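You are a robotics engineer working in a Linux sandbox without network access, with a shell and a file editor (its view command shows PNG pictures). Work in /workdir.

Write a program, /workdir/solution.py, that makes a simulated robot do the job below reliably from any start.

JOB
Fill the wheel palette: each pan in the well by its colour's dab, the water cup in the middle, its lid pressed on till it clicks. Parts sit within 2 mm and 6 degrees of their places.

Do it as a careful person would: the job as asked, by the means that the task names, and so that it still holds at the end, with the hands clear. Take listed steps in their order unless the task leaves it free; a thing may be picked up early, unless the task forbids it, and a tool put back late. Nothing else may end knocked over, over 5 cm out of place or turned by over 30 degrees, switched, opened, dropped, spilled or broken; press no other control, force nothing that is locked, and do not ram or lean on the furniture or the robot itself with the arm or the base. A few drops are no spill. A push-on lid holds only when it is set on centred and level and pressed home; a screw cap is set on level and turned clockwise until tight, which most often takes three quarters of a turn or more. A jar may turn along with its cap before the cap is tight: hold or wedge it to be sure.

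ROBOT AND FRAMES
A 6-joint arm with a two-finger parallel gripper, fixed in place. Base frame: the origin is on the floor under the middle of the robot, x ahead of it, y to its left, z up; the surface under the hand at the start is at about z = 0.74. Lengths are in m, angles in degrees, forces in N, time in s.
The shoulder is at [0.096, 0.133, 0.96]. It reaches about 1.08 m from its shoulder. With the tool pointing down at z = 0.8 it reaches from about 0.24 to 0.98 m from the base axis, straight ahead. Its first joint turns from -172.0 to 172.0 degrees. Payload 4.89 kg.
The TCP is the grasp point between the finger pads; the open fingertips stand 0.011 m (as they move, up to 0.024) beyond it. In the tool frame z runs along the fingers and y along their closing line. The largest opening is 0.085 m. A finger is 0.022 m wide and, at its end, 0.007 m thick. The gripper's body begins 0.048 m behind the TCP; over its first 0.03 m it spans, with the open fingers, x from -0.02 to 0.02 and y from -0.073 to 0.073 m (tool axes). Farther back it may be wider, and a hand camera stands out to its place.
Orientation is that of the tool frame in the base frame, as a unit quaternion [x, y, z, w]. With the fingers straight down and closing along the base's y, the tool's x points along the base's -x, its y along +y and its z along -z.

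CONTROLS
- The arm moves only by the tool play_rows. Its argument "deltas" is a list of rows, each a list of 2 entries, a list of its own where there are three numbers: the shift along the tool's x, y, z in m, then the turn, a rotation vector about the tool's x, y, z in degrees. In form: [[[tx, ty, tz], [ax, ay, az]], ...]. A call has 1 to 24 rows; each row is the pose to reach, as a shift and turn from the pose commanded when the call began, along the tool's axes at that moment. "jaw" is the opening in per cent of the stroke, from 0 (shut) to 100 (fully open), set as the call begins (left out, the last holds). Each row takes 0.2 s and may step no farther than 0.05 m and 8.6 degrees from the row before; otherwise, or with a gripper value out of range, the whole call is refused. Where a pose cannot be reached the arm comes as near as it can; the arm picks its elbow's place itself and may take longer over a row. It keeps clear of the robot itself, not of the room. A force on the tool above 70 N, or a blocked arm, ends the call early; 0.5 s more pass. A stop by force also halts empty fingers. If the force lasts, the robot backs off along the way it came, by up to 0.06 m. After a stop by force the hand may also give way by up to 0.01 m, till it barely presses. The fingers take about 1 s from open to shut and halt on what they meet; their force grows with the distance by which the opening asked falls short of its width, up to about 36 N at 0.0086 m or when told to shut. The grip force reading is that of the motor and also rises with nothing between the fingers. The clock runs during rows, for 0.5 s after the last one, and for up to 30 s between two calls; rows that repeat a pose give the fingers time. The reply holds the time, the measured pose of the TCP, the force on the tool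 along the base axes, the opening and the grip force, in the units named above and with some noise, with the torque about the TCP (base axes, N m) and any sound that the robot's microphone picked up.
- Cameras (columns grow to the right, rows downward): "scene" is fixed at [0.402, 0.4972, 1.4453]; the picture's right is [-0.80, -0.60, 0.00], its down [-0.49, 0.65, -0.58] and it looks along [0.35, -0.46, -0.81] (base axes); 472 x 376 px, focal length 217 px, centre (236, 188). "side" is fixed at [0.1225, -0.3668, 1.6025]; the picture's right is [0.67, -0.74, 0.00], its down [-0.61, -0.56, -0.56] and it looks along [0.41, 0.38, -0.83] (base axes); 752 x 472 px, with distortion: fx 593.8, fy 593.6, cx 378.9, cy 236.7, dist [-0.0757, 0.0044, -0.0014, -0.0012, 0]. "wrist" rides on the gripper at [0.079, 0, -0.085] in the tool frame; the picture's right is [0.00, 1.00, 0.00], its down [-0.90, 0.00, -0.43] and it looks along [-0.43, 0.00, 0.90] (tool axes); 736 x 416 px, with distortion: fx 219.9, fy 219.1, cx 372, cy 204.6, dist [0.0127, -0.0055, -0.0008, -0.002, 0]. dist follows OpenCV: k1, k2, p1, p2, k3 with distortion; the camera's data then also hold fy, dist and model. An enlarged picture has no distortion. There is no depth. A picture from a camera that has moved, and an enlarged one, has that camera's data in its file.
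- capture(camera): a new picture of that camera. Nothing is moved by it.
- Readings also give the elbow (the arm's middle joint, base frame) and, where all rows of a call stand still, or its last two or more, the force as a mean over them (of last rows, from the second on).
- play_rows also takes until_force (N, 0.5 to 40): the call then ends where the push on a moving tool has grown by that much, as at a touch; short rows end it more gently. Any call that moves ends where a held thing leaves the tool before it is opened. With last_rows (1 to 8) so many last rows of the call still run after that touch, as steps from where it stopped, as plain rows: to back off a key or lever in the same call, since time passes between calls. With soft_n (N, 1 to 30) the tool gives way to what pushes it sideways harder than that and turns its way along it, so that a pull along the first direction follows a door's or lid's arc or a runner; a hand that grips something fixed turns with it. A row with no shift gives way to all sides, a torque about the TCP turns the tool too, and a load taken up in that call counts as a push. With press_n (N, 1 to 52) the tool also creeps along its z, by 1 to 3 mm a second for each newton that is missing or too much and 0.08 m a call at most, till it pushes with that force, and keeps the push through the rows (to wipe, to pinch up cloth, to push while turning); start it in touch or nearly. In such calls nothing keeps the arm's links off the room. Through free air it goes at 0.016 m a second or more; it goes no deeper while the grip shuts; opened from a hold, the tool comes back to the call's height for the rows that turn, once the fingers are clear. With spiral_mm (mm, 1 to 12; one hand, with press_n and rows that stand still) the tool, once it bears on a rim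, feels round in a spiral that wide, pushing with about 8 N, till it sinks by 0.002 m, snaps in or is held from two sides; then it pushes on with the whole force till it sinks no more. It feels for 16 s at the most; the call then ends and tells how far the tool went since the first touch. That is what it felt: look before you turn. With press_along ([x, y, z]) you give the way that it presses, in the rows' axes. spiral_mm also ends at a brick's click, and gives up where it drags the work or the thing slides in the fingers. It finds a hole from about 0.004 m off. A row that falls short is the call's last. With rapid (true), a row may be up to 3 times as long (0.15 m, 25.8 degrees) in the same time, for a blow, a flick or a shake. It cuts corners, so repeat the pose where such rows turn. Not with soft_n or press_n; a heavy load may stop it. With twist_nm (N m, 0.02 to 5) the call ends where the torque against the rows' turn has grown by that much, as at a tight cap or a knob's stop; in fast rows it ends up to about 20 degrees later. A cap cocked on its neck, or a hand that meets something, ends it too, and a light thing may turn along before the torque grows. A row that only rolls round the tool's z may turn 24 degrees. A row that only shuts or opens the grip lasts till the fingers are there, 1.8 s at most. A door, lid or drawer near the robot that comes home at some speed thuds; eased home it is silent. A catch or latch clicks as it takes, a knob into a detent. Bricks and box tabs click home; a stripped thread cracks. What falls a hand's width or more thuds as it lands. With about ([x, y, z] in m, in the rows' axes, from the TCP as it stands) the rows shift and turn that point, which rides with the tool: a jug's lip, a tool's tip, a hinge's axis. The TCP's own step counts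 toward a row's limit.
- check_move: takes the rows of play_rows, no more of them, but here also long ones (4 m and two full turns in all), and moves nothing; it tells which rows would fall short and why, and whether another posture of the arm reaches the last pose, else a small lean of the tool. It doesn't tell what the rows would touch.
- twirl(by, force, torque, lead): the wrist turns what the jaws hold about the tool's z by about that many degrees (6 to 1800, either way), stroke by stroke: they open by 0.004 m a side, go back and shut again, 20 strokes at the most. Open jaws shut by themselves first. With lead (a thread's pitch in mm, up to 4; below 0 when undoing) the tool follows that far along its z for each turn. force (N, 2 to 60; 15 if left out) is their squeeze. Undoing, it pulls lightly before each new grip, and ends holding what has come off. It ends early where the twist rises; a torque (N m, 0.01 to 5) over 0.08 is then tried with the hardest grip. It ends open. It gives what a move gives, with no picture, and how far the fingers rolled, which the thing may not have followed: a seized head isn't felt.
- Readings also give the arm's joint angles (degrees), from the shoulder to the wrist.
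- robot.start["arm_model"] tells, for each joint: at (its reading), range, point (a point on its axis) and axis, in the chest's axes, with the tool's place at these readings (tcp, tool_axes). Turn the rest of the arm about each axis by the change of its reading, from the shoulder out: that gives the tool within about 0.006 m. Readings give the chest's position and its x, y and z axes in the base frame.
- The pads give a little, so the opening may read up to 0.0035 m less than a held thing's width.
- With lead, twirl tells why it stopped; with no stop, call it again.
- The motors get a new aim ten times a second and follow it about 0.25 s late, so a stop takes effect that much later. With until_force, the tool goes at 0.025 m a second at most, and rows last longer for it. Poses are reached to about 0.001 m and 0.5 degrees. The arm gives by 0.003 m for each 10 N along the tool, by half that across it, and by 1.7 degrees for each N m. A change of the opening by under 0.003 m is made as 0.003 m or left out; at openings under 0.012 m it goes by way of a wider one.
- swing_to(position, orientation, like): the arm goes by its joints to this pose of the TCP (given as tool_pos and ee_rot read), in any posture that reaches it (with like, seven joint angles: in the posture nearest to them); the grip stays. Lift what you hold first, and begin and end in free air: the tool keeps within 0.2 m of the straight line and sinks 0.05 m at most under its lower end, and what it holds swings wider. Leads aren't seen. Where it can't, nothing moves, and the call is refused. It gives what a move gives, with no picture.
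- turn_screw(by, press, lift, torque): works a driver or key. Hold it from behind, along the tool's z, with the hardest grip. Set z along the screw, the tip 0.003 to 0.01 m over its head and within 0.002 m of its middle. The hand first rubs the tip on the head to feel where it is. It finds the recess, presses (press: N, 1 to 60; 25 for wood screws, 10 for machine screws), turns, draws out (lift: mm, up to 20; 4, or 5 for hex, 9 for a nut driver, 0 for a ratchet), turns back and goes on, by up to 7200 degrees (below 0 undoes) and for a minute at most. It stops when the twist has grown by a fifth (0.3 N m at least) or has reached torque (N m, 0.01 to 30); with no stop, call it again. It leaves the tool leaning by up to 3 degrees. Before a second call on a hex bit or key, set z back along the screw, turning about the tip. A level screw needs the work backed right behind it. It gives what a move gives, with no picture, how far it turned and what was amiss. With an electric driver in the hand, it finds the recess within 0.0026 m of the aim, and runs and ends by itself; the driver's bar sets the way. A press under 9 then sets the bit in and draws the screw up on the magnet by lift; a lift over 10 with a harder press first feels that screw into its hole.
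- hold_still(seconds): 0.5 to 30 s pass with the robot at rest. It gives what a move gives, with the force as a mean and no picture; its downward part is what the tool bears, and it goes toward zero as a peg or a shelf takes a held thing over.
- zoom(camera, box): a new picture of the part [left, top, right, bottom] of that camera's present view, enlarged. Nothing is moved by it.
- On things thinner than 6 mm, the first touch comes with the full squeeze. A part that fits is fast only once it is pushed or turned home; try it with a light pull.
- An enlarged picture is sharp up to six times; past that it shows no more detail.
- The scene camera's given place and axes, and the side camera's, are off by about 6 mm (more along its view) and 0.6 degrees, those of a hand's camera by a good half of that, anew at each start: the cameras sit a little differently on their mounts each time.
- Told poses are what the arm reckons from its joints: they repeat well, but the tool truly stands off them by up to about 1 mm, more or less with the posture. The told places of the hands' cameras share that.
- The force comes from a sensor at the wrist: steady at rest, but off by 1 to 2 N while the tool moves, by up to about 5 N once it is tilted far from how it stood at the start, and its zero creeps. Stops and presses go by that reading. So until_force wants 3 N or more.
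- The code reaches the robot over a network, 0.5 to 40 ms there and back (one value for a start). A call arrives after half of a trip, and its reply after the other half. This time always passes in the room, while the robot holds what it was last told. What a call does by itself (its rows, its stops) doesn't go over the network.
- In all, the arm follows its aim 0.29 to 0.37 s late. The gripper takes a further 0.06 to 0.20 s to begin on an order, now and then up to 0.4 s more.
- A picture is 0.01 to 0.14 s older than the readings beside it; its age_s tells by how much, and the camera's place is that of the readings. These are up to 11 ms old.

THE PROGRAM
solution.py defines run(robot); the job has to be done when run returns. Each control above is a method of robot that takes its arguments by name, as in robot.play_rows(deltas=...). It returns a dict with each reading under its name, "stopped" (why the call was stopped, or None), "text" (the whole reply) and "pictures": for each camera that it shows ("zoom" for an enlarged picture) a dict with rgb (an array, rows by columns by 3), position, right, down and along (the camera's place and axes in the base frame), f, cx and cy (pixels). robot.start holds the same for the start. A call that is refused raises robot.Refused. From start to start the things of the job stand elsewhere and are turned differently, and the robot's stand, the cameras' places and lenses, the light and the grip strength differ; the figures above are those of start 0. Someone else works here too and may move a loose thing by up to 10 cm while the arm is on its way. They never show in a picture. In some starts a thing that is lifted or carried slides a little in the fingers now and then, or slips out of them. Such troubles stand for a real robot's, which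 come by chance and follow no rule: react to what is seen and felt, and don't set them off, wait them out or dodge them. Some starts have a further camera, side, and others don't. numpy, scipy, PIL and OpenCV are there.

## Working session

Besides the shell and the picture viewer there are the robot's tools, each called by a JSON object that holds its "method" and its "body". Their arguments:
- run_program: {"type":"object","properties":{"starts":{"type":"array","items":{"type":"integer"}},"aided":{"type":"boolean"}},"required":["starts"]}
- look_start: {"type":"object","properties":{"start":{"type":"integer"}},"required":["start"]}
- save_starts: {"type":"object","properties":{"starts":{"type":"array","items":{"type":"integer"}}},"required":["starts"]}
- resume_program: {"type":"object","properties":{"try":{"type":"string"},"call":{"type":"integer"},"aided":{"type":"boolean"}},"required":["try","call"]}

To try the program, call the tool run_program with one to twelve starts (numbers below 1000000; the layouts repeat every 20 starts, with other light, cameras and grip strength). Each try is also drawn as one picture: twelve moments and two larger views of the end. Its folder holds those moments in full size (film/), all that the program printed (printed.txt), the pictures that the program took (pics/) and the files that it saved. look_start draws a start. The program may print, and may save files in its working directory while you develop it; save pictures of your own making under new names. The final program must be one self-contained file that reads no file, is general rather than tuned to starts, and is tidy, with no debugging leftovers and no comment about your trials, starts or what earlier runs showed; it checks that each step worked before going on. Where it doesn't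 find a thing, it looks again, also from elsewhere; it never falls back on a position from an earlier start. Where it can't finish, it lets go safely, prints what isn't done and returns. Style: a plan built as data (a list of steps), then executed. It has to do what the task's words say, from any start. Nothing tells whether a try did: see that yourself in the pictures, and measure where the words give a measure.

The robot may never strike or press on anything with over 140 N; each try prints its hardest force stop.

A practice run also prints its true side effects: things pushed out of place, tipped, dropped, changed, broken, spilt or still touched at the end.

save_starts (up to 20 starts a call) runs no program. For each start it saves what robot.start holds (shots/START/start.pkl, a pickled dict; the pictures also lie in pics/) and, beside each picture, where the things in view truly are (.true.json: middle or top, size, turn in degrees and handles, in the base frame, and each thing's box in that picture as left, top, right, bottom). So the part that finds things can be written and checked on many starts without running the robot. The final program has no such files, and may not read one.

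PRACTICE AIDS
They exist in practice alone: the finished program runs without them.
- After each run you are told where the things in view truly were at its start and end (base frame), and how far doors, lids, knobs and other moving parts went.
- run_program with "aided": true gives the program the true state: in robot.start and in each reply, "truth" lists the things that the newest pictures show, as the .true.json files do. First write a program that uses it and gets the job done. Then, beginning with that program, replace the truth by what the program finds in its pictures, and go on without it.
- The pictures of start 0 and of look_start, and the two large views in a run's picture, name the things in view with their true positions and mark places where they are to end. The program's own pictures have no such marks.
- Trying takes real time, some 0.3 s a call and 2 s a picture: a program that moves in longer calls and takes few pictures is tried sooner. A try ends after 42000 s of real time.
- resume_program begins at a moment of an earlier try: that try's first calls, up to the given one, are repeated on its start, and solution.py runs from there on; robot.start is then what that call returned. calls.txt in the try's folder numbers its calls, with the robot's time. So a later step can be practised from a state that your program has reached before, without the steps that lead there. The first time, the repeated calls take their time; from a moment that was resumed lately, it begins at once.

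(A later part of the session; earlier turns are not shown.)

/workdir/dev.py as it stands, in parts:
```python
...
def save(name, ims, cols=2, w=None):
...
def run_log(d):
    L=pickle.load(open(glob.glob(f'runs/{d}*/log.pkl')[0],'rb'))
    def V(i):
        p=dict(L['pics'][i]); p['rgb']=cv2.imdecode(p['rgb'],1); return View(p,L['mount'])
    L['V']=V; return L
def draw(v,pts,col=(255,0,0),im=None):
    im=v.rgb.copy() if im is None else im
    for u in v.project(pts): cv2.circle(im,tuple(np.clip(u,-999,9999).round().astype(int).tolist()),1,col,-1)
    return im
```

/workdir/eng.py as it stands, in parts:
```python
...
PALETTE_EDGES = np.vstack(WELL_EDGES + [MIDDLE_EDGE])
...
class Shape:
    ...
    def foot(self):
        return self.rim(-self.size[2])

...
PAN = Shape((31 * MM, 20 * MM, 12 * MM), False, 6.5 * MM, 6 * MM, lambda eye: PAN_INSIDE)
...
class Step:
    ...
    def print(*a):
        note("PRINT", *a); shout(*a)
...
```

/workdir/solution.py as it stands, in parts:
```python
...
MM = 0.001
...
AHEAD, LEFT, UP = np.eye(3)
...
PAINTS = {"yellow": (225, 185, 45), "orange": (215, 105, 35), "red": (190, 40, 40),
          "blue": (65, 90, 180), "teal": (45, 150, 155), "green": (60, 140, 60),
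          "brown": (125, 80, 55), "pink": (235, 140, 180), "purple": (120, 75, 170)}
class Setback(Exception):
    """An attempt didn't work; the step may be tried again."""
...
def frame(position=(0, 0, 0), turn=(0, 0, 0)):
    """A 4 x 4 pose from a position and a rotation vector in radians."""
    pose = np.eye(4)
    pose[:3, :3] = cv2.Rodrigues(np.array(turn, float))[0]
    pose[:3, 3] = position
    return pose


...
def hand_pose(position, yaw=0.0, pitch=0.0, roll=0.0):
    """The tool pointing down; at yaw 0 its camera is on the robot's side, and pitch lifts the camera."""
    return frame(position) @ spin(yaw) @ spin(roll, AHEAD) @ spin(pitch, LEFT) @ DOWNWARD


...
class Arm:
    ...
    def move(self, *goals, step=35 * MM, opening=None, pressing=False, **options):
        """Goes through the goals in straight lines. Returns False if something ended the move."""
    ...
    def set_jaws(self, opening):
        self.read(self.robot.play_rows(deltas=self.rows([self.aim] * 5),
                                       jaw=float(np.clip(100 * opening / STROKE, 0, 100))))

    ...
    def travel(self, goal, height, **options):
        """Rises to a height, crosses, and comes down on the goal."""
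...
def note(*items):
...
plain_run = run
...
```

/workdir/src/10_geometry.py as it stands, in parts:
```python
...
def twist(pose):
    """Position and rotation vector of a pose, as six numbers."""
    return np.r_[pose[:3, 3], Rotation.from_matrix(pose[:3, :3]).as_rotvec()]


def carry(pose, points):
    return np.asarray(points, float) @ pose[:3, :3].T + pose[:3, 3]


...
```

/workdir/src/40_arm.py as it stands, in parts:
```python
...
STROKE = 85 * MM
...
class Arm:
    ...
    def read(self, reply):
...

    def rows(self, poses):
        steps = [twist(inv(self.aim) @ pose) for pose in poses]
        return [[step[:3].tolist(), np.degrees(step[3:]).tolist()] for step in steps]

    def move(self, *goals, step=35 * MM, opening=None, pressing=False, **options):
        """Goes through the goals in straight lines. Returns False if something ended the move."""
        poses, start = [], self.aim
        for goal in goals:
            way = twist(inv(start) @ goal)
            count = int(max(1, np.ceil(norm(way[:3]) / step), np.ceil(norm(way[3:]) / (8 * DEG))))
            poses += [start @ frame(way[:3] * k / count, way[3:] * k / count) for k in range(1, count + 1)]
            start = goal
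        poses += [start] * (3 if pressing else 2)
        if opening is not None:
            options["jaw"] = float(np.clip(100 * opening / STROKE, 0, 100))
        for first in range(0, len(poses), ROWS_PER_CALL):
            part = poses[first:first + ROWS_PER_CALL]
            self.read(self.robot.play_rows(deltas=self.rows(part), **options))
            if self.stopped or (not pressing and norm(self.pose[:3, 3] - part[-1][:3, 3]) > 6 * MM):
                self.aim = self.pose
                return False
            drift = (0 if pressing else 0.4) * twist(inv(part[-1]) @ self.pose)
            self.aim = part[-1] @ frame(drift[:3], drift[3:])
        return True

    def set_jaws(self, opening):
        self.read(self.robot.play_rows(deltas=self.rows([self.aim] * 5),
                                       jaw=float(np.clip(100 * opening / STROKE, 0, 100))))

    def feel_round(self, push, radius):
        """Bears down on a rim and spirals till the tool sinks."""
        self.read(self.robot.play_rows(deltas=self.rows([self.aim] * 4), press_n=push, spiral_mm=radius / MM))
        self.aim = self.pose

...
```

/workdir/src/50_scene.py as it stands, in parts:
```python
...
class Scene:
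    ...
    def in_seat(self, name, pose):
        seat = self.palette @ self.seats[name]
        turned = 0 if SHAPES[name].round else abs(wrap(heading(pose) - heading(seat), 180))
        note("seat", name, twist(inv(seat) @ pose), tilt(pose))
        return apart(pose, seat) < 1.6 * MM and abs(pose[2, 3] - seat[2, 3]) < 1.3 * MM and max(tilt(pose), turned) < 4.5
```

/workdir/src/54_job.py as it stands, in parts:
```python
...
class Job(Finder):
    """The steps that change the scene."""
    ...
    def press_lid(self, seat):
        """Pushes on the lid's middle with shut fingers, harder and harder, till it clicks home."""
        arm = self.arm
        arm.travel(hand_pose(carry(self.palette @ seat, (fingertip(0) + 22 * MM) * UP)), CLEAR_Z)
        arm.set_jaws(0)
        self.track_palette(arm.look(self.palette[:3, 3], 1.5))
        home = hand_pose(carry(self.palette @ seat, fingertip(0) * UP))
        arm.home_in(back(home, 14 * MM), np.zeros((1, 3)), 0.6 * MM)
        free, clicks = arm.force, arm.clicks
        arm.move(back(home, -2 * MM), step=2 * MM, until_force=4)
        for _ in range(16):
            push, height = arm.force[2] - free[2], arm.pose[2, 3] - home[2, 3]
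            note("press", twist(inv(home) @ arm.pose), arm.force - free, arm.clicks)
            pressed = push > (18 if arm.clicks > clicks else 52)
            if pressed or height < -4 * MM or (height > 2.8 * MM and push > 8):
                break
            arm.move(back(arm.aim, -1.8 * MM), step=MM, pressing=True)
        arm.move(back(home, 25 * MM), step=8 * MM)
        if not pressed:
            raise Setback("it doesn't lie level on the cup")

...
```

```bash
cd /workdir && python - <<'E'
def sub(f,pairs):
    s=open(f).read()
    for a,b in pairs:
        assert s.count(a)==1,(f,a,s.count(a))
        s=s.replace(a,b)
    open(f,'w').write(s)
sub('src/40_arm.py',[('''    def rows(self, poses):''','''    def play(self, poses, opening=None, **options):
        if opening is not None:
            options["jaw"] = float(np.clip(100 * opening / STROKE, 0, 100))
        try:
            self.read(self.robot.play_rows(deltas=self.rows(poses), **options))
        except self.robot.Refused as refusal:
            raise Setback(f"a move was refused ({refusal})") from refusal

    def rows(self, poses):'''),
('''step=35 * MM, opening=None, pressing=False''','''step=35 * MM, pressing=False'''),
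('''        if opening is not None:
            options["jaw"] = float(np.clip(100 * opening / STROKE, 0, 100))
        for first''','''        for first'''),
("self.read(self.robot.play_rows(deltas=self.rows(part), **options))","self.play(part, **options)"),
('''        self.read(self.robot.play_rows(deltas=self.rows([self.aim] * 5),
                                       jaw=float(np.clip(100 * opening / STROKE, 0, 100))))''','''        self.play([self.aim] * 5, opening)'''),
("self.read(self.robot.play_rows(deltas=self.rows([self.aim] * 4), press_n=push, spiral_mm=radius / MM))","self.play([self.aim] * 4, press_n=push, spiral_mm=radius / MM)")])
E
cat src/*.py > solution.py; python -c "import solution"
```

```text
(no output)
```

{"method": "run_program", "body": {"starts": [0,23,33,36]}}

```text
start 0: the program ran to its end; ended at 590 s after 466 calls; force stops 0; side effects: none; picture: runs/019_start0/film.png
truly, at the start (base frame, m): red watercolour pan middle [0.443, 0.013, 0.746], turned -48.0 degrees; orange watercolour pan middle [0.52, -0.291, 0.752], turned 119.0 degrees; yellow watercolour pan middle [0.58, 0.315, 0.754], turned 45.0 degrees; green watercolour pan middle [0.55, -0.123, 0.754], turned -178.0 degrees; teal watercolour pan middle [0.594, 0.231, 0.754], turned 8.0 degrees; blue watercolour pan middle [0.492, 0.282, 0.754], turned 126.0 degrees; purple watercolour pan middle [0.491, -0.146, 0.754], turned -33.0 degrees; pink watercolour pan middle [0.524, 0.231, 0.754], turned 2.0 degrees; brown watercolour pan middle [0.594, 0.171, 0.754], turned -1.0 degrees; water cup middle [0.641, -0.125, 0.768], turned -108.0 degrees; cup lid middle [0.637, -0.288, 0.753], turned 93.0 degrees; wheel palette middle [0.589,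 0.026, 0.754], turned -90.0 degrees; palette project board middle [0.594, 0.026, 0.744], turned -90.0 degrees; palette leaflet middle [0.854, -0.042, 0.873], turned -91.0 degrees
truly, at the end (base frame, m): red watercolour pan middle [0.652, 0.026, 0.762], turned 0.0 degrees; orange watercolour pan middle [0.637, -0.014, 0.762], turned 140.0 degrees; yellow watercolour pan middle [0.6, -0.035, 0.762], turned -80.0 degrees; green watercolour pan middle [0.558, -0.028, 0.762], turned -120.0 degrees; teal watercolour pan middle [0.531, 0.005, 0.762], turned 20.0 degrees; blue watercolour pan middle [0.531, 0.047, 0.762], turned 160.0 degrees; purple watercolour pan middle [0.558, 0.08, 0.762], turned -59.0 degrees; pink watercolour pan middle [0.6, 0.087, 0.762], turned 80.0 degrees; brown watercolour pan middle [0.637, 0.066, 0.762], turned 40.0 degrees; water cup middle [0.59, 0.026, 0.776], turned -106.0 degrees; cup lid middle [0.59, 0.026, 0.792], turned -177.0 degrees; wheel palette middle [0.589, 0.026, 0.754], turned -90.0 degrees; palette project board middle [0.594, 0.026, 0.744], turned -90.0 degrees; palette leaflet middle [0.854, -0.042, 0.873], turned -91.0 degrees
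Setback in 'put the red pan in its well': it has been moved.
The palette is filled and the lid is on.

start 23: the program ran to its end; ended at 542 s after 434 calls; force stops 0; side effects: none; picture: runs/019_start23/film.png
truly, at the start (base frame, m): red watercolour pan middle [0.566, 0.122, 0.754], turned -127.0 degrees; orange watercolour pan middle [0.531, -0.27, 0.754], turned -42.0 degrees; yellow watercolour pan middle [0.648, 0.271, 0.754], turned -4.0 degrees; green watercolour pan middle [0.583, -0.161, 0.754], turned 171.0 degrees; teal watercolour pan middle [0.718, 0.176, 0.754], turned -44.0 degrees; blue watercolour pan middle [0.562, 0.263, 0.754], turned -67.0 degrees; purple watercolour pan middle [0.577, -0.244, 0.754], turned -104.0 degrees; pink watercolour pan middle [0.533, 0.179, 0.754], turned -23.0 degrees; brown watercolour pan middle [0.637, 0.139, 0.754], turned -58.0 degrees; water cup middle [0.752, -0.223, 0.768], turned 130.0 degrees; cup lid middle [0.734, -0.347, 0.751], turned 96.0 degrees; wheel palette middle [0.639, -0.024, 0.754], turned -90.0 degrees; palette project board middle [0.644, -0.024, 0.744], turned -90.0 degrees; palette leaflet middle [0.904, -0.073, 0.873], turned -90.0 degrees; painting cloth middle [0.661, 0.457, 0.76], its own corners [[0.643, 0.454, 0.741], [0.602, 0.376, 0.747], [0.706, 0.427, 0.741], [0.755, 0.563, 0.758]], 29% lying open
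truly, at the end (base frame, m): red watercolour pan middle [0.701, -0.024, 0.762], turned -180.0 degrees; orange watercolour pan middle [0.687, -0.064, 0.762], turned -40.0 degrees; yellow watercolour pan middle [0.65, -0.085, 0.762], turned -80.0 degrees; green watercolour pan middle [0.608, -0.078, 0.762], turned -120.0 degrees; teal watercolour pan middle [0.582, -0.045, 0.762], turned 20.0 degrees; blue watercolour pan middle [0.581, -0.003, 0.762], turned -20.0 degrees; purple watercolour pan middle [0.608, 0.03, 0.762], turned 120.0 degrees; pink watercolour pan middle [0.65, 0.038, 0.762], turned 80.0 degrees; brown watercolour pan middle [0.687, 0.016, 0.762], turned 40.0 degrees; water cup middle [0.64, -0.024, 0.776], turned 129.0 degrees; cup lid middle [0.64, -0.024, 0.792], turned 166.0 degrees; wheel palette middle [0.639, -0.024, 0.754], turned -90.0 degrees; palette project board middle [0.644, -0.024, 0.744], turned -90.0 degrees
Setback in 'put the green pan in its well': it has been moved.
The palette is filled and the lid is on.

start 33: the program ran to its end; ended at 603 s after 453 calls; force stops 0; side effects: none; picture: runs/019_start33/film.png
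truly, at the start (base frame, m): red watercolour pan middle [0.531, 0.138, 0.754], turned 137.0 degrees; orange watercolour pan middle [0.584, -0.303, 0.754], turned 132.0 degrees; yellow watercolour pan middle [0.727, 0.261, 0.754], turned -119.0 degrees; green watercolour pan middle [0.591, -0.152, 0.754], turned -169.0 degrees; teal watercolour pan middle [0.677, 0.176, 0.754], turned 78.0 degrees; blue watercolour pan middle [0.614, 0.247, 0.754], turned 80.0 degrees; purple watercolour pan middle [0.57, -0.217, 0.754], turned 98.0 degrees; pink watercolour pan middle [0.53, 0.27, 0.754], turned -121.0 degrees; brown watercolour pan middle [0.644, 0.121, 0.754], turned -1.0 degrees; water cup middle [0.704, -0.202, 0.768], turned 14.0 degrees; cup lid middle [0.69, -0.341, 0.752], turned 121.0 degrees
truly, at the end (base frame, m): red watercolour pan middle [0.702, -0.024, 0.762], turned -180.0 degrees; orange watercolour pan middle [0.687, -0.064, 0.762], turned 140.0 degrees; yellow watercolour pan middle [0.65, -0.085, 0.762], turned 100.0 degrees; green watercolour pan middle [0.608, -0.078, 0.762], turned -120.0 degrees; teal watercolour pan middle [0.581, -0.045, 0.762], turned 20.0 degrees; blue watercolour pan middle [0.581, -0.003, 0.762], turned -20.0 degrees; purple watercolour pan middle [0.608, 0.029, 0.762], turned 120.0 degrees; pink watercolour pan middle [0.65, 0.037, 0.762], turned -100.0 degrees; brown watercolour pan middle [0.687, 0.016, 0.762], turned -140.0 degrees; water cup middle [0.64, -0.024, 0.776], turned 13.0 degrees; cup lid middle [0.64, -0.024, 0.792], turned -170.0 degrees; wheel palette middle [0.639, -0.024, 0.754], turned -90.0 degrees; palette project board middle [0.644, -0.024, 0.744], turned -90.0 degrees; palette leaflet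 middle [0.884, 0.009, 0.873], turned -89.0 degrees
Setback in 'put the orange pan in its well': it has been moved.
Setback in 'put the brown pan in its well': it has slid in the fingers.
The palette is filled and the lid is on.

start 36: the program ran to its end; ended at 533 s after 411 calls; force stops 0; side effects: none; picture: runs/019_start36/film.png
truly, at the start (base frame, m): red watercolour pan middle [0.494, 0.221, 0.754], turned -37.0 degrees; orange watercolour pan middle [0.479, -0.229, 0.754], turned 147.0 degrees; yellow watercolour pan middle [0.664, 0.355, 0.754], turned 156.0 degrees; green watercolour pan middle [0.524, -0.069, 0.754], turned 9.0 degrees; teal watercolour pan middle [0.594, 0.281, 0.754], turned 8.0 degrees; blue watercolour pan middle [0.509, 0.35, 0.754], turned -161.0 degrees; purple watercolour pan middle [0.486, -0.147, 0.754], turned 45.0 degrees; pink watercolour pan middle [0.548, 0.296, 0.754], turned 69.0 degrees; brown watercolour pan middle [0.645, 0.255, 0.754], turned 95.0 degrees; water cup middle [0.683, -0.086, 0.768], turned -179.0 degrees; cup lid middle [0.575, -0.216, 0.754], turned 139.0 degrees; wheel palette middle [0.589, 0.076, 0.754], turned -90.0 degrees; palette project board middle [0.594, 0.076, 0.744], turned -90.0 degrees
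truly, at the end (base frame, m): red watercolour pan middle [0.652, 0.076, 0.762], turned 0.0 degrees; orange watercolour pan middle [0.637, 0.036, 0.762], turned 140.0 degrees; yellow watercolour pan middle [0.6, 0.015, 0.762], turned 100.0 degrees; green watercolour pan middle [0.558, 0.023, 0.762], turned 60.0 degrees; teal watercolour pan middle [0.531, 0.055, 0.762], turned 20.0 degrees; blue watercolour pan middle [0.531, 0.097, 0.762], turned 160.0 degrees; purple watercolour pan middle [0.558, 0.13, 0.762], turned -60.0 degrees; pink watercolour pan middle [0.6, 0.137, 0.762], turned 80.0 degrees; brown watercolour pan middle [0.637, 0.116, 0.762], turned -140.0 degrees; water cup middle [0.59, 0.077, 0.776], turned -178.0 degrees; cup lid middle [0.59, 0.077, 0.792], turned 138.0 degrees; wheel palette middle [0.589, 0.076, 0.754], turned -90.0 degrees; palette project board middle [0.594, 0.076, 0.744], turned -90.0 degrees; palette leaflet middle [0.841, 0.018, 0.873], turned -89.0 degrees
Setback in 'put the orange pan in its well': it has slid in the fingers.
The palette is filled and the lid is on.
```

```bash
cd /workdir && for s in 0 23 33 36; do f=runs/019_start$s/notes.txt; echo "== $s"; grep -A1 "^inspect" $f | grep -v "^--" | awk '/^inspect/{n=$2;sh=$3;next} /^seat/{printf "%s:%s(%s,%s) ", substr(n,1,2), substr(sh,1,4), $5, $9}' | cut -c1-900; echo; grep -c "^measure" $f; grep "^hook\|^spiral\|^press\|^laid\|make out\|^sweep" $f | cut -c1-110; done; grep -B8 "has slid" runs/019_start3[36]/notes.txt | grep "in hand\|probe" | cut -c1-220
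```

```text
== 0
or:1.00(-1.05,1.574) ye:1.00(-0.28,0.794) pu:1.00(-0.74,0.757) pi:1.00(0.43,0.305) br:1.00(-0.79,2.045) gr:1.00(-0.67,1.619) te:1.00(-1.59,2.131) bl:1.00(-1.63,1.588) re:1.00(-1.13,1.175) or:1.00(-0.97,1.288) ye:1.00(-0.24,0.847) li:0.97(-0.06,0.931) bl:1.00(-1.44,1.234) te:1.00(-1.42,2.306) pu:1.00(-0.61,0.671) pi:1.00(0.50,0.186) br:1.00(-0.72,2.165) gr:1.00(-0.44,1.624) re:1.00(-0.83,1.558) or:1.00(-0.78,1.975) ye:1.00(-0.11,1.325) 

27
hook [-0.16 -0.20 -2.77 -0.09 0.41 -0.26] [-0.03 -0.36 -0.39]  #427
press [0.17 0.06 -0.70 -0.11 -0.11 -0.23] [-0.40 -0.19 1.20] 0  #434
press [-0.13 -0.04 -0.40 0.00 -0.23 -0.23] [-0.62 0.14 5.03] 0  #435
press [-0.63 -0.44 -0.40 0.00 -0.23 -0.23] [-0.88 0.18 7.44] 0  #436
press [-0.73 -0.54 -0.10 -0.11 -0.34 -0.23] [-1.16 0.05 12.26] 0  #437
press [-0.83 -0.14 0.10 0.00 -0.34 -0.23] [-1.78 -0.36 14.21] 0  #438
press [-0.63 -0.24 1.00 0.00 -0.23 -0.23] [-3.96 0.69 17.46] 1  #439
press [-0.73 -0.24 1.20 0.00 -0.23 -0.23] [-5.26 0.73 22.51] 1  #440
== 23
te:1.00(-0.79,1.923) bl:1.00(-1.02,1.135) re:1.00(-0.48,1.650) or:1.00(-0.44,1.519) ye:1.00(0.31,0.638) pu:1.00(-0.87,1.052) pi:1.00(0.69,0.403) br:1.00(-0.79,2.594) gr:1.00(-0.48,1.201) te:1.00(-1.28,1.898) bl:1.00(-1.45,1.504) re:1.00(-0.67,0.982) or:1.00(-0.67,1.391) ye:1.00(0.07,0.441) li:0.97(0.07,0.827) bl:1.00(-1.30,1.353) pu:1.00(-0.88,1.069) pi:1.00(0.62,0.645) br:1.00(-0.72,1.288) gr:1.00(-0.48,1.272) te:1.00(-1.04,1.863) re:1.00(-0.80,1.301) or:1.00(-0.54,1.492) ye:1.00(0.04,0.833) 

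24
hook [-0.44 -0.05 -2.58 -0.19 0.03 -0.13] [0.47 0.72 0.21]  #405
press [-0.03 -0.34 -0.97 0.23 -0.34 -0.34] [0.10 0.40 0.58] 0  #414
press [-0.23 -0.44 -0.77 0.23 -0.46 -0.34] [-0.33 0.55 4.27] 0  #415
press [-0.33 -0.54 -0.67 0.23 -0.46 -0.34] [-1.04 0.68 6.77] 0  #416
press [-0.43 -0.64 -0.47 0.34 -0.34 -0.34] [-2.64 1.07 11.51] 0  #417
press [-0.53 -0.44 -0.37 0.34 -0.34 -0.34] [-3.86 1.34 16.12] 0  #418
press [-0.23 -0.34 0.93 0.34 -0.34 -0.34] [-4.47 1.37 17.56] 1  #419
press [-0.33 -0.44 1.03 0.34 -0.34 -0.34] [-4.89 1.48 20.95] 1  #420
== 33
ye:1.00(0.85,1.252) gr:1.00(0.09,0.224) te:1.00(0.18,0.765) bl:1.00(0.05,1.285) re:1.00(-0.10,0.314) or:1.00(0.03,0.193) ye:1.00(0.52,1.041) pu:1.00(0.17,0.684) pi:1.00(0.91,0.715) br:1.00(0.06,0.227) gr:1.00(0.37,0.408) te:1.00(0.06,0.909) bl:1.00(-0.07,1.284) re:1.00(0.12,0.497) or:1.00(0.14,0.542) ye:1.00(0.70,0.889) li:0.97(0.35,0.269) pu:1.00(-0.20,0.979) pi:1.00(0.52,1.137) br:1.00(-0.24,0.411) gr:1.00(-0.11,0.382) te:1.00(-0.02,0.589) bl:1.00(-0.10,1.077) re:1.00(-0.19,0.493) or:1.00(-0.16,0.515) ye:1.00(0.34,1.052) 

24
laid 48.797 54.419 48.568 [1.10 -0.10 1.40]  #247
hook [-0.41 -0.18 -2.91 0.03 -0.26 0.04] [1.02 0.10 1.03]  #426
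press [0.15 0.03 -0.44 0.23 -0.00 -0.11] [-0.04 0.14 3.44] 0  #433
press [-0.05 0.03 -0.24 0.23 -0.11 -0.11] [-0.07 0.19 4.12] 0  #434
press [-0.25 -0.07 -0.14 0.23 -0.11 -0.11] [-0.48 0.38 6.63] 0  #435
press [-1.05 -0.27 0.26 0.23 -0.11 -0.11] [-1.28 0.57 11.13] 0  #436
press [-0.85 -0.37 0.46 0.23 -0.34 -0.11] [-0.10 0.48 15.27] 0  #437
press [-1.25 -0.27 0.66 0.23 -0.23 -0.11] [-1.48 -0.15 17.91] 0  #438
press [-0.75 -0.47 1.66 0.23 -0.34 -0.11] [-1.72 0.89 20.34] 1  #439
== 36
ye:1.00(0.54,0.702) pu:1.00(0.08,0.728) pi:1.00(1.03,0.787) br:1.00(0.06,0.665) gr:1.00(0.17,0.752) te:1.00(-0.08,1.983) bl:1.00(-0.16,1.681) re:1.00(0.02,0.845) or:1.00(0.06,0.523) ye:1.00(0.61,0.916) li:0.97(0.14,0.726) pu:1.00(-0.47,0.834) pi:1.00(0.31,1.084) br:1.00(-0.76,0.289) gr:1.00(-0.61,0.340) te:1.00(-0.78,1.124) bl:1.00(-0.81,1.370) re:1.00(-0.96,0.791) or:1.00(-0.49,1.064) ye:1.00(-0.03,0.990) 

23
laid 48.780 54.250 48.794 [0.80 -0.90 -0.80]  #77
hook [-0.38 0.16 -2.52 -0.04 -0.02 -0.01] [-0.36 -2.07 0.86]  #384
press [-0.23 -0.33 -2.18 0.11 0.23 0.00] [-0.06 1.19 1.07] 0  #391
press [-0.43 -0.43 -1.98 0.11 0.23 0.00] [-0.59 1.07 4.54] 0  #392
press [-0.13 -0.23 -1.78 -0.34 -0.23 0.00] [-0.73 -0.07 7.45] 0  #393
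press [-0.33 -0.63 -0.58 -0.23 -0.11 0.00] [-2.83 -0.34 10.54] 1  #394
press [-0.13 -0.63 -0.38 -0.23 -0.34 0.00] [-1.38 -0.64 14.25] 1  #395
press [-0.43 -0.83 -0.38 -0.23 -0.23 0.00] [-3.14 0.25 17.32] 1  #396
press [-0.33 -0.83 -0.18 -0.23 -0.34 0.00] [-2.65 -0.54 21.80] 1  #397
runs/019_start33/notes.txt-in hand [-0.49 -0.82 0.01 0.00 -0.00 0.09] 1.000 free [-2.43 0.10 -3.37 0.33 2.25 -0.09]  #236
runs/019_start33/notes.txt-probe [0.00 0.00] err 0.299 off [0.06 -0.46 -3.08 -0.19 -0.25 -0.03] F [0.70 0.20 1.30]  #240
runs/019_start33/notes.txt-in hand [0.20 0.01 0.97 0.00 0.00 -0.09] 0.656 free [-3.07 0.34 -2.27 -0.11 13.23 0.11]  #242
runs/019_start36/notes.txt-in hand [0.35 -0.03 -0.00 -0.00 -0.00 0.01] 0.969 free [-2.25 0.34 -3.58 0.18 -0.06 -0.09]  #66
runs/019_start36/notes.txt-probe [0.00 0.00] err 0.240 off [0.18 -0.04 -3.09 0.28 -0.15 0.13] F [0.40 -1.50 1.00]  #70
runs/019_start36/notes.txt-in hand [-0.72 0.05 0.72 -0.00 0.00 -0.06] 0.594 free [-1.37 0.25 -1.30 -1.28 13.36 0.46]  #72
```

```bash
cd /workdir && python - <<'E'
def sub(f,pairs):
    s=open(f).read()
    for a,b in pairs:
        assert s.count(a)==1,(f,a,s.count(a))
        s=s.replace(a,b)
    open(f,'w').write(s)
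sub('src/50_scene.py',[("abs(pose[2, 3] - seat[2, 3]) < 1.3 * MM","-2.5 * MM < pose[2, 3] - seat[2, 3] < 1.4 * MM")])
sub('src/54_job.py',[("height > 2.8 * MM","height > 3.5 * MM")])
E
mv exp/drop.py old/drop_unsafe.txt
cat > exp/slips.py <<'E'


def experiment(robot):
    import random
    rnd, plain, left = random.Random(), Job.hover, {"red", "blue", "green", "pink", "cup", "lid"}

    def hover(job, seat, lift):
        name, arm = job.hold.name, job.arm
        if name not in left:
            return plain(job, seat, lift)
        left.discard(name)
        rnd.seed(float(job.palette[0, 3]) + len(left))
        on = rnd.random() < (0.6 if name in PAINTS else 0.3)
        x, y = (rnd.uniform(-.06, .03), rnd.uniform(-.07, .07)) if on else (rnd.uniform(-.1, .02), rnd.choice((1, -1)) * rnd.uniform(.11, .2))
        at = job.palette[:3, 3] + (x, y, 0.068 if name in PAINTS else 0.085)
        arm.travel(hand_pose(at + 0.02 * UP, -90), at[2] + 0.02)
        arm.move(hand_pose(at + 0.02 * UP, -90, 62), hand_pose(at, -90, 62))
        arm.set_jaws(STROKE); job.hold = None
        arm.move(hand_pose(at + 0.02 * UP, -90, 62), hand_pose(at + 0.02 * UP, -90))
        job.places[name] = frame((at[0] + rnd.uniform(-.03, .03), at[1] + rnd.uniform(-.03, .03), job.palette[2, 3]))
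        for t in robot.capture(camera="scene")["truth"]:
            if t["name"].split()[0] == name or t["name"].endswith(name):
                note("DROPPED", name, t["centre"], t["yaw"], t["tilt"])
        raise Setback("dropped on purpose")

    Job.hover = hover
    plain_run(robot)
E
cat src/*.py exp/slips.py > solution.py; python -c "import solution"
```

```text
(no output)
```

{"method": "run_program", "body": {"starts": [3,8], "aided": true}}

```text
start 3: the program ran to its end; ended at 1060 s after 780 calls; force stops 0; side effects: none; picture: runs/020_start3/film.png
truly, at the start (base frame, m): red watercolour pan middle [0.566, 0.122, 0.754], turned -127.0 degrees; orange watercolour pan middle [0.531, -0.27, 0.754], turned -42.0 degrees; yellow watercolour pan middle [0.648, 0.271, 0.754], turned -4.0 degrees; green watercolour pan middle [0.583, -0.161, 0.754], turned 171.0 degrees; teal watercolour pan middle [0.718, 0.176, 0.754], turned -44.0 degrees; blue watercolour pan middle [0.562, 0.263, 0.754], turned -67.0 degrees; purple watercolour pan middle [0.577, -0.244, 0.754], turned -104.0 degrees; pink watercolour pan middle [0.533, 0.179, 0.754], turned -23.0 degrees; brown watercolour pan middle [0.637, 0.139, 0.754], turned -58.0 degrees; water cup middle [0.752, -0.223, 0.768], turned 130.0 degrees; cup lid middle [0.734, -0.347, 0.751], turned 96.0 degrees; painting cloth middle [0.661, 0.457, 0.76], its own corners [[0.643, 0.454, 0.741], [0.602, 0.376, 0.747], [0.706, 0.427, 0.741], [0.756, 0.563, 0.758]], 29% lying open
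truly, at the end (base frame, m): red watercolour pan middle [0.702, -0.024, 0.762], turned 0.0 degrees; orange watercolour pan middle [0.687, -0.064, 0.762], turned 140.0 degrees; yellow watercolour pan middle [0.65, -0.085, 0.762], turned -80.0 degrees; green watercolour pan middle [0.608, -0.078, 0.762], turned -120.0 degrees; teal watercolour pan middle [0.581, -0.046, 0.762], turned 20.0 degrees; blue watercolour pan middle [0.582, -0.003, 0.762], turned -20.0 degrees; purple watercolour pan middle [0.609, 0.03, 0.762], turned 120.0 degrees; pink watercolour pan middle [0.651, 0.037, 0.762], turned 80.0 degrees; brown watercolour pan middle [0.687, 0.016, 0.762], turned 40.0 degrees; water cup middle [0.64, -0.024, 0.776], turned -154.0 degrees; cup lid middle [0.64, -0.024, 0.792], turned 90.0 degrees; wheel palette middle [0.64, -0.024, 0.754], turned -90.0 degrees; palette project board middle [0.644, -0.024, 0.744], turned -90.0 degrees
Setback in 'put the orange pan in its well': it won't go into its well.
Setback in 'put the red pan in its well': dropped on purpose.
Setback in 'put the blue pan in its well': dropped on purpose.
Setback in 'put the teal pan in its well': it has been moved.
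Setback in 'put the green pan in its well': dropped on purpose.
Setback in 'put the pink pan in its well': dropped on purpose.
Setback in 'put the water cup in the middle': dropped on purpose.
Setback in 'press the lid on the cup': dropped on purpose.
The palette is filled and the lid is on.

start 8: the program ran to its end; ended at 1829 s after 1262 calls; force stops 0; side effects: none; picture: runs/020_start8/film.png
truly, at the start (base frame, m): red watercolour pan middle [0.635, 0.282, 0.754], turned 117.0 degrees; orange watercolour pan middle [0.661, -0.157, 0.754], turned 176.0 degrees; yellow watercolour pan middle [0.721, 0.441, 0.752], turned 108.0 degrees; green watercolour pan middle [0.674, -0.019, 0.754], turned 9.0 degrees; teal watercolour pan middle [0.793, 0.32, 0.754], turned 136.0 degrees; blue watercolour pan middle [0.611, 0.369, 0.751], turned 16.0 degrees; purple watercolour pan middle [0.674, -0.079, 0.754], turned -5.0 degrees; pink watercolour pan middle [0.674, 0.331, 0.754], turned 2.0 degrees; brown watercolour pan middle [0.744, 0.271, 0.754], turned -1.0 degrees; water cup middle [0.742, -0.054, 0.768], turned 45.0 degrees; cup lid middle [0.748, -0.177, 0.754], turned 38.0 degrees
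truly, at the end (base frame, m): red watercolour pan middle [0.801, 0.126, 0.762], turned 0.0 degrees; orange watercolour pan middle [0.787, 0.086, 0.762], turned 140.0 degrees; yellow watercolour pan middle [0.75, 0.065, 0.762], turned -80.0 degrees; green watercolour pan middle [0.708, 0.073, 0.762], turned -120.0 degrees; teal watercolour pan middle [0.681, 0.105, 0.762], turned -160.0 degrees; blue watercolour pan middle [0.681, 0.147, 0.762], turned -20.0 degrees; purple watercolour pan middle [0.708, 0.179, 0.762], turned -60.0 degrees; pink watercolour pan middle [0.75, 0.188, 0.762], turned 80.0 degrees; brown watercolour pan middle [0.787, 0.166, 0.762], turned 40.0 degrees; water cup middle [-0.581, 0.089, 0.022], turned -159.0 degrees; cup lid middle [0.748, -0.177, 0.754], turned 38.0 degrees; wheel palette middle [0.739, 0.126, 0.754], turned -90.0 degrees; palette project board middle [0.744, 0.126, 0.744], turned -90.0 degrees
Setback in 'put the red pan in its well': dropped on purpose.
Setback in 'put the red pan in its well': it has slid in the fingers.
Setback in 'put the blue pan in its well': dropped on purpose.
Setback in 'put the green pan in its well': dropped on purpose.
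Setback in 'put the pink pan in its well': dropped on purpose.
Setback in 'put the water cup in the middle': dropped on purpose.
Setback in 'put the water cup in the middle': it isn't in sight.
Setback in 'put the water cup in the middle': it isn't in sight.
Setback in 'put the water cup in the middle': it isn't in sight.
Setback in 'put the water cup in the middle': it isn't in sight.
Setback in 'put the water cup in the middle': it isn't in sight.
Setback in 'put the water cup in the middle': it isn't in sight.
Not done: put the water cup in the middle; press the lid on the cup.
```

```bash
cd /workdir && for s in 3 8; do echo "== $s"; grep "^DROPPED\|^make out\|^sweep\|^laid\|^mouth\|^grip .*lean [1-9-]\|PRINT" runs/020_start$s/notes.txt | grep -v "on purpose" | sed 's/Setback in//' | cut -c1-105 | head -70; done; grep "^probe\|in hand" runs/020_start3/notes.txt | sed -n 3,16p | cut -c1-130
```

```text
== 3
PRINT  'put the orange pan in its well': it won't go into its well.  #117
laid 49.122 54.139 48.345 [-0.50 0.60 0.10]  #122
DROPPED red [0.612, -0.027, 0.766] 88.000 0  #179
DROPPED blue [0.583, 0.164, 0.754] -75.000 0  #248
make out blue 0.268 [640.80 -14.81 761.05 -118.23 -8.39 124.69] 86.833  #263
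sweep blue 0.548 [688.40 16.50 762.75 0.00 0.00 35.69]  #269
PRINT  'put the teal pan in its well': it has been moved.  #316
DROPPED green [0.619, 0.018, 0.766] 94.000 0  #381
DROPPED pink [0.63, 0.08, 0.762] -73.000 33  #490
grip pink 1.497 -76.318 0.020 0.006 pitch -32.000 lean 2  #506
laid 51.755 54.259 51.845 [-0.62 0.64 1.62]  #515
DROPPED cup [0.639, 0.1, 0.77] 3.000 90  #606
DROPPED cup [0.734, -0.347, 0.751] 96.000 12  #606
make out cup 0.652 [638.46 100.20 771.18 -77.65 54.21 59.13] 89.134  #621
mouth 0.520 0.030  #623
mouth 0.300 0.650  #623
grip cup 2.300 92.998 0.044 0.006 pitch -32.000 lean 59  #625
laid 51.024 57.610 51.105 [2.10 0.40 0.80]  #636
make out lid 0.149 [458.60 -67.82 802.40 -83.19 61.00 80.21] 91.679  #680
sweep lid 0.545 [563.82 -79.68 779.19 0.00 0.00 -53.33]  #686
make out lid 0.497 [574.18 -81.28 774.30 70.94 107.81 95.93] 104.619  #693
mouth 0.970 0.040  #703
mouth 0.810 0.040  #703
mouth 0.930 0.050  #703
DROPPED lid [0.591, 0.154, 0.754] 91.000 0  #715
mouth 0.950 0.070  #729
mouth 0.900 0.070  #729
mouth 0.780 0.050  #729
mouth 0.990 0.070  #767
mouth 0.890 0.060  #767
mouth 0.890 0.060  #767
PRINT The palette is filled and the lid is on.  #774
== 8
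DROPPED red [0.67, 0.304, 0.754] 91.000 0  #100
PRINT  'put the red pan in its well': it has slid in the fingers.  #148
laid 49.590 53.770 48.100 [0.00 0.20 0.60]  #153
DROPPED blue [0.585, 0.145, 0.746] -30.000 0  #215
make out blue 0.270 [679.72 104.39 757.29 28.38 88.84 -109.11] 76.212  #230
sweep blue 0.535 [785.45 165.46 766.80 -0.00 -0.00 -144.47]  #236
make out blue 0.499 [807.60 184.76 759.19 -70.12 -26.74 -125.64] 58.794  #243
sweep blue 0.525 [694.96 49.35 773.28 0.00 0.00 56.62]  #243
DROPPED green [0.777, 0.05, 0.766] -136.000 0  #340
DROPPED pink [0.762, 0.143, 0.77] -150.000 90  #427
make out pink 0.453 [696.81 60.53 767.28 26.53 -87.70 -82.75] 81.625  #442
sweep pink 0.646 [761.65 142.58 776.28 0.00 0.00 29.15]  #448
make out pink 0.648 [761.73 142.65 770.05 85.14 22.57 24.07] 87.234  #455
mouth 0.300 0.350  #457
mouth 0.210 0.070  #457
mouth 0.530 0.060  #457
grip pink -0.217 119.951 0.031 0.006 pitch -10.000 lean 62  #459
laid 55.216 57.513 55.480 [1.18 -0.61 -2.73]  #470
DROPPED cup [-0.249, 0.217, 0.022] 21.000 90  #577
DROPPED cup [0.748, -0.177, 0.754] 38.000 0  #577
make out cup 0.419 [679.94 172.05 762.91 10.73 8.31 32.70] 13.387  #592
sweep cup 0.509 [773.14 190.19 779.95 0.00 0.00 92.65]  #598
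make out cup 0.461 [776.18 192.09 765.92 3.56 -8.77 158.29] 6.726  #605
sweep cup 0.503 [682.74 176.21 788.14 -0.00 -0.00 -140.47]  #605
make out cup 0.457 [683.97 175.42 767.11 -85.78 33.26 115.33] 73.557  #612
sweep cup 0.521 [676.78 177.69 784.25 0.00 0.00 16.66]  #650
make out cup 0.454 [682.65 172.88 772.29 70.25 -72.35 -135.82] 72.805  #657
sweep cup 0.510 [676.69 77.08 781.84 0.00 0.00 111.91]  #663
make out cup 0.468 [682.87 76.72 768.35 -4.32 10.89 14.17] 11.683  #670
sweep cup 0.507 [660.08 131.37 789.86 -0.00 -0.00 -125.41]  #670
make out cup 0.475 [663.95 126.00 759.12 -116.71 -8.15 130.00] 83.868  #677
sweep cup 0.517 [727.51 48.62 781.06 -0.00 -0.00 -106.62]  #683
make out cup 0.460 [722.52 53.47 762.39 0.22 132.41 99.13] 105.124  #690
sweep cup 0.516 [675.71 73.59 786.37 0.00 0.00 -74.51]  #690
make out cup 0.478 [680.24 78.34 765.57 -16.57 -2.33 -167.81] 11.335  #697
PRINT  'put the water cup in the middle': it isn't in sight.  #715
sweep cup 0.513 [657.84 124.52 792.62 0.00 0.00 -10.49]  #767
make out cup 0.477 [663.98 126.94 756.79 80.98 64.29 76.72] 92.786  #774
sweep cup 0.509 [674.32 169.52 788.17 -0.00 -0.00 -146.91]  #774
make out cup 0.453 [679.22 172.07 762.41 -97.63 41.66 120.54] 81.299  #781
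sweep cup 0.509 [676.76 80.51 779.30 0.00 0.00 45.10]  #781
make out cup 0.463 [681.60 77.56 765.84 -10.90 7.93 -54.26] 12.982  #788
sweep cup 0.520 [718.55 47.49 785.72 -0.00 -0.00 -166.46]  #794
make out cup 0.475 [725.29 52.98 762.53 -57.46 97.09 67.71] 102.889  #801
PRINT  'put the water cup in the middle': it isn't in sight.  #819
sweep cup 0.513 [678.15 183.72 788.41 0.00 0.00 -18.45]  #865
make out cup 0.460 [679.15 172.48 763.78 90.11 42.43 40.25] 96.717  #872
sweep cup 0.508 [658.48 126.35 792.09 0.00 0.00 151.96]  #878
make out cup 0.476 [664.18 125.02 757.20 4.13 91.73 4.34] 91.787  #885
sweep cup 0.505 [682.36 74.21 787.05 0.00 0.00 66.87]  #885
make out cup 0.464 [680.13 78.95 760.12 98.96 25.36 -107.62] 82.969  #892
sweep cup 0.516 [719.46 50.50 790.36 -0.00 -0.00 -107.97]  #898
make out cup 0.469 [723.83 53.17 762.48 17.87 136.36 108.78] 103.196  #905
sweep cup 0.533 [744.10 -181.68 781.85 -0.00 -0.00 -104.71]  #923
make out cup 0.540 [745.29 -178.72 763.98 31.46 -13.01 -53.71] 32.765  #930
PRINT  'put the water cup in the middle': it isn't in sight.  #930
sweep cup 0.509 [675.60 81.96 784.58 -0.00 -0.00 -135.85]  #982
make out cup 0.466 [681.55 77.32 762.27 56.49 103.81 92.82] 98.951  #989
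sweep cup 0.502 [655.48 122.64 799.27 -0.00 -0.00 -107.06]  #989
make out cup 0.480 [664.15 126.33 757.48 -119.64 -12.91 122.86] 88.533  #996
sweep cup 0.523 [718.55 48.02 785.02 0.00 0.00 93.27]  #1002
make out cup 0.460 [726.17 53.43 764.08 -80.59 74.67 46.22] 105.302  #1009
PRINT  'put the water cup in the middle': it isn't in sight.  #1027
sweep cup 0.538 [663.18 128.43 785.01 0.00 0.00 -54.67]  #1079
make out cup 0.478 [664.51 127.98 757.51 62.39 -69.21 -68.25] 86.041  #1086
sweep cup 0.510 [676.73 173.49 787.63 -0.00 -0.00 -147.64]  #1086
make out cup 0.466 [683.28 177.18 765.25 -1.66 12.68 -77.70] 11.826  #1093
sweep cup 0.500 [682.08 74.62 786.77 -0.00 -0.00 -128.02]  #1093
make out cup 0.459 [680.91 76.99 760.77 96.97 22.90 -106.31] 81.601  #1100
sweep cup 0.520 [721.64 51.82 787.69 0.00 0.00 167.34]  #1106
in hand [0.34 -0.08 0.00 0.00 -0.00 -0.02] 0.969 free [-2.47 0.29 -4.25 0.38 -0.29 -0.07]  #69
probe [0.00 0.00] err 0.256 off [0.59 0.31 -3.75 0.28 -0.28 -0.34] F [-0.40 0.70 0.60]  #73
in hand [0.24 -0.03 0.58 0.00 0.00 0.00] 0.906 free [-2.91 0.33 -4.44 -1.36 2.02 -0.01]  #75
probe [0.00 0.00] err 0.195 off [0.23 0.24 -4.27 0.05 0.41 0.17] F [-0.20 0.50 -0.10]  #82
in hand [0.09 -0.14 -0.31 -0.00 0.00 0.09] 0.969 free [-2.57 0.30 -4.42 0.32 -0.20 -0.08]  #84
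probe [0.60 0.00] err 0.435 off [0.22 0.08 -3.85 -0.18 0.12 -0.38] F [-0.50 -0.30 -0.40]  #92
in hand [-0.34 0.07 0.46 0.00 0.00 -0.14] 0.969 free [-2.84 0.34 -4.37 -1.92 1.80 0.05]  #94
probe [-0.60 0.00] err 0.314 off [0.38 0.03 -4.56 0.15 0.01 0.23] F [0.30 0.90 -0.20]  #100
in hand [0.19 0.09 -0.75 0.00 0.00 0.15] 0.906 free [-2.56 0.29 -3.75 -0.15 2.42 -0.08]  #102
probe [0.00 0.50] err 0.256 off [0.57 -0.26 -3.77 0.19 0.11 0.08] F [-0.70 0.50 -0.30]  #108
in hand [-0.08 -0.06 0.34 -0.00 0.00 -0.08] 0.969 free [-2.56 0.30 -4.37 0.30 -0.18 -0.04]  #110
probe [0.00 -0.50] err 0.160 off [0.17 0.35 -4.37 -0.25 -0.09 -0.31] F [-0.40 0.60 -0.10]  #114
in hand [-0.19 0.15 -0.33 0.00 0.00 0.01] 0.969 free [-2.37 0.28 -4.08 0.49 -0.28 -0.07]  #116
in hand [0.77 -0.01 0.00 -0.00 -0.00 -0.00] 0.969 free [2.09 -0.24 -3.48 -0.49 0.11 -0.07]  #151
```

```bash
cd /workdir && cat > probes.py <<'E'
import glob,re,sys,numpy as np
np.set_printoptions(precision=2,suppress=True,linewidth=170)
ok=[];bad=[]
for pat in sys.argv[1:]:
  for f in sorted(glob.glob(f'runs/{pat}*/notes.txt')):
    seq=[]
    for l in open(f):
        if l.startswith('grip'): seq.append(l.split()[1][:2]+('x' if '0.031' in l else '')+':')
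        if l.startswith('probe'):
            o=np.array(re.findall(r'\[(.*?)\]',l)[1].split(),float); good=o[2]>-2.4
            seq[-1]+='o' if good else '-'; (ok if good else bad).append(o)
    print(f[5:-10],' '.join(s for s in seq if '-' in s))
ok,bad=np.array(ok),np.array(bad); print(len(ok),len(bad)); print(ok.mean(0),ok.std(0)); print(bad.mean(0),bad.std(0))
E
python probes.py 011 019 020; python - <<'E'
from dev import *
L=run_log('020_start3'); import re
pics=[];idx=[]
for l in open('runs/020_start3/notes.txt'):
    if l.startswith('  pic'): pics.append(int(l.split()[1]))
    if l.startswith('in hand'): idx.append(pics[-1])
ims=[]
for i in idx[2:6]:
    v=L['V'](i); st=L['pics'][i]['state']; im=draw(v,carry(st['palette'],PALETTE_EDGES[:,:3])); im=draw(v,carry(st['tool']@st['hold'][1],PAN.foot()),(0,0,255),im); ims.append(im)
save('a',ims,2)
print([ (t['name'][:8],t['centre'],t['yaw'],t['tilt']) for t in L['pics'][idx[3]]['truth']], twist(st['palette']))
E
```

```text
011_start23 or:--o pu:--o
011_start28 te:-o
011_start29 bl:--o br:--o
011_start30 ye:-o or:-o re:----o bl:--o pu:------o
011_start31 re:----o bl:------o
011_start33 br:-o
011_start35 gr:--------o
011_start36 bl:--o
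019_start0 te:-o pi:-o
019_start23 te:--o cu:-o
019_start33 te:-o br:- pi:-o
019_start36 or:-
020_start3 or:------ re:--o gr:--o
020_start8 re:---- bl:-o pi:--o
139 70
[ 0.12  0.03 -0.22 -0.01  0.   -0.01] [0.23 0.19 0.61 0.17 0.19 0.18]
[ 0.2   0.02 -4.16  0.03  0.03 -0.01] [0.28 0.21 1.15 0.18 0.17 0.18]
[('red wate', [0.566, 0.122, 0.754], -127.0, 0), ('orange w', [0.687, -0.064, 0.765], -40.0, 0), ('yellow w', [0.65, -0.085, 0.762], -80.0, 0), ('green wa', [0.583, -0.161, 0.754], 171.0, 0), ('teal wat', [0.718, 0.176, 0.754], -44.0, 0), ('blue wat', [0.562, 0.263, 0.754], -67.0, 0), ('purple w', [0.577, -0.244, 0.754], -104.0, 0), ('pink wat', [0.533, 0.179, 0.754], -23.0, 0), ('brown wa', [0.637, 0.139, 0.754], -58.0, 0), ('water cu', [0.752, -0.223, 0.768], 130.0, 0), ('cup lid', [0.734, -0.347, 0.751], 96.0, 12), ('wheel pa', [0.639, -0.024, 0.754], -90.0, 0), ('palette ', [0.644, -0.024, 0.744], -90.0, 0), ('palette ', [0.904, -0.074, 0.873], -90.0, 0)] [ 6.39151875e-01 -2.45450331e-02  7.60482717e-01  7.34705471e-04
  9.03384543e-04 -1.44160205e-03]
```

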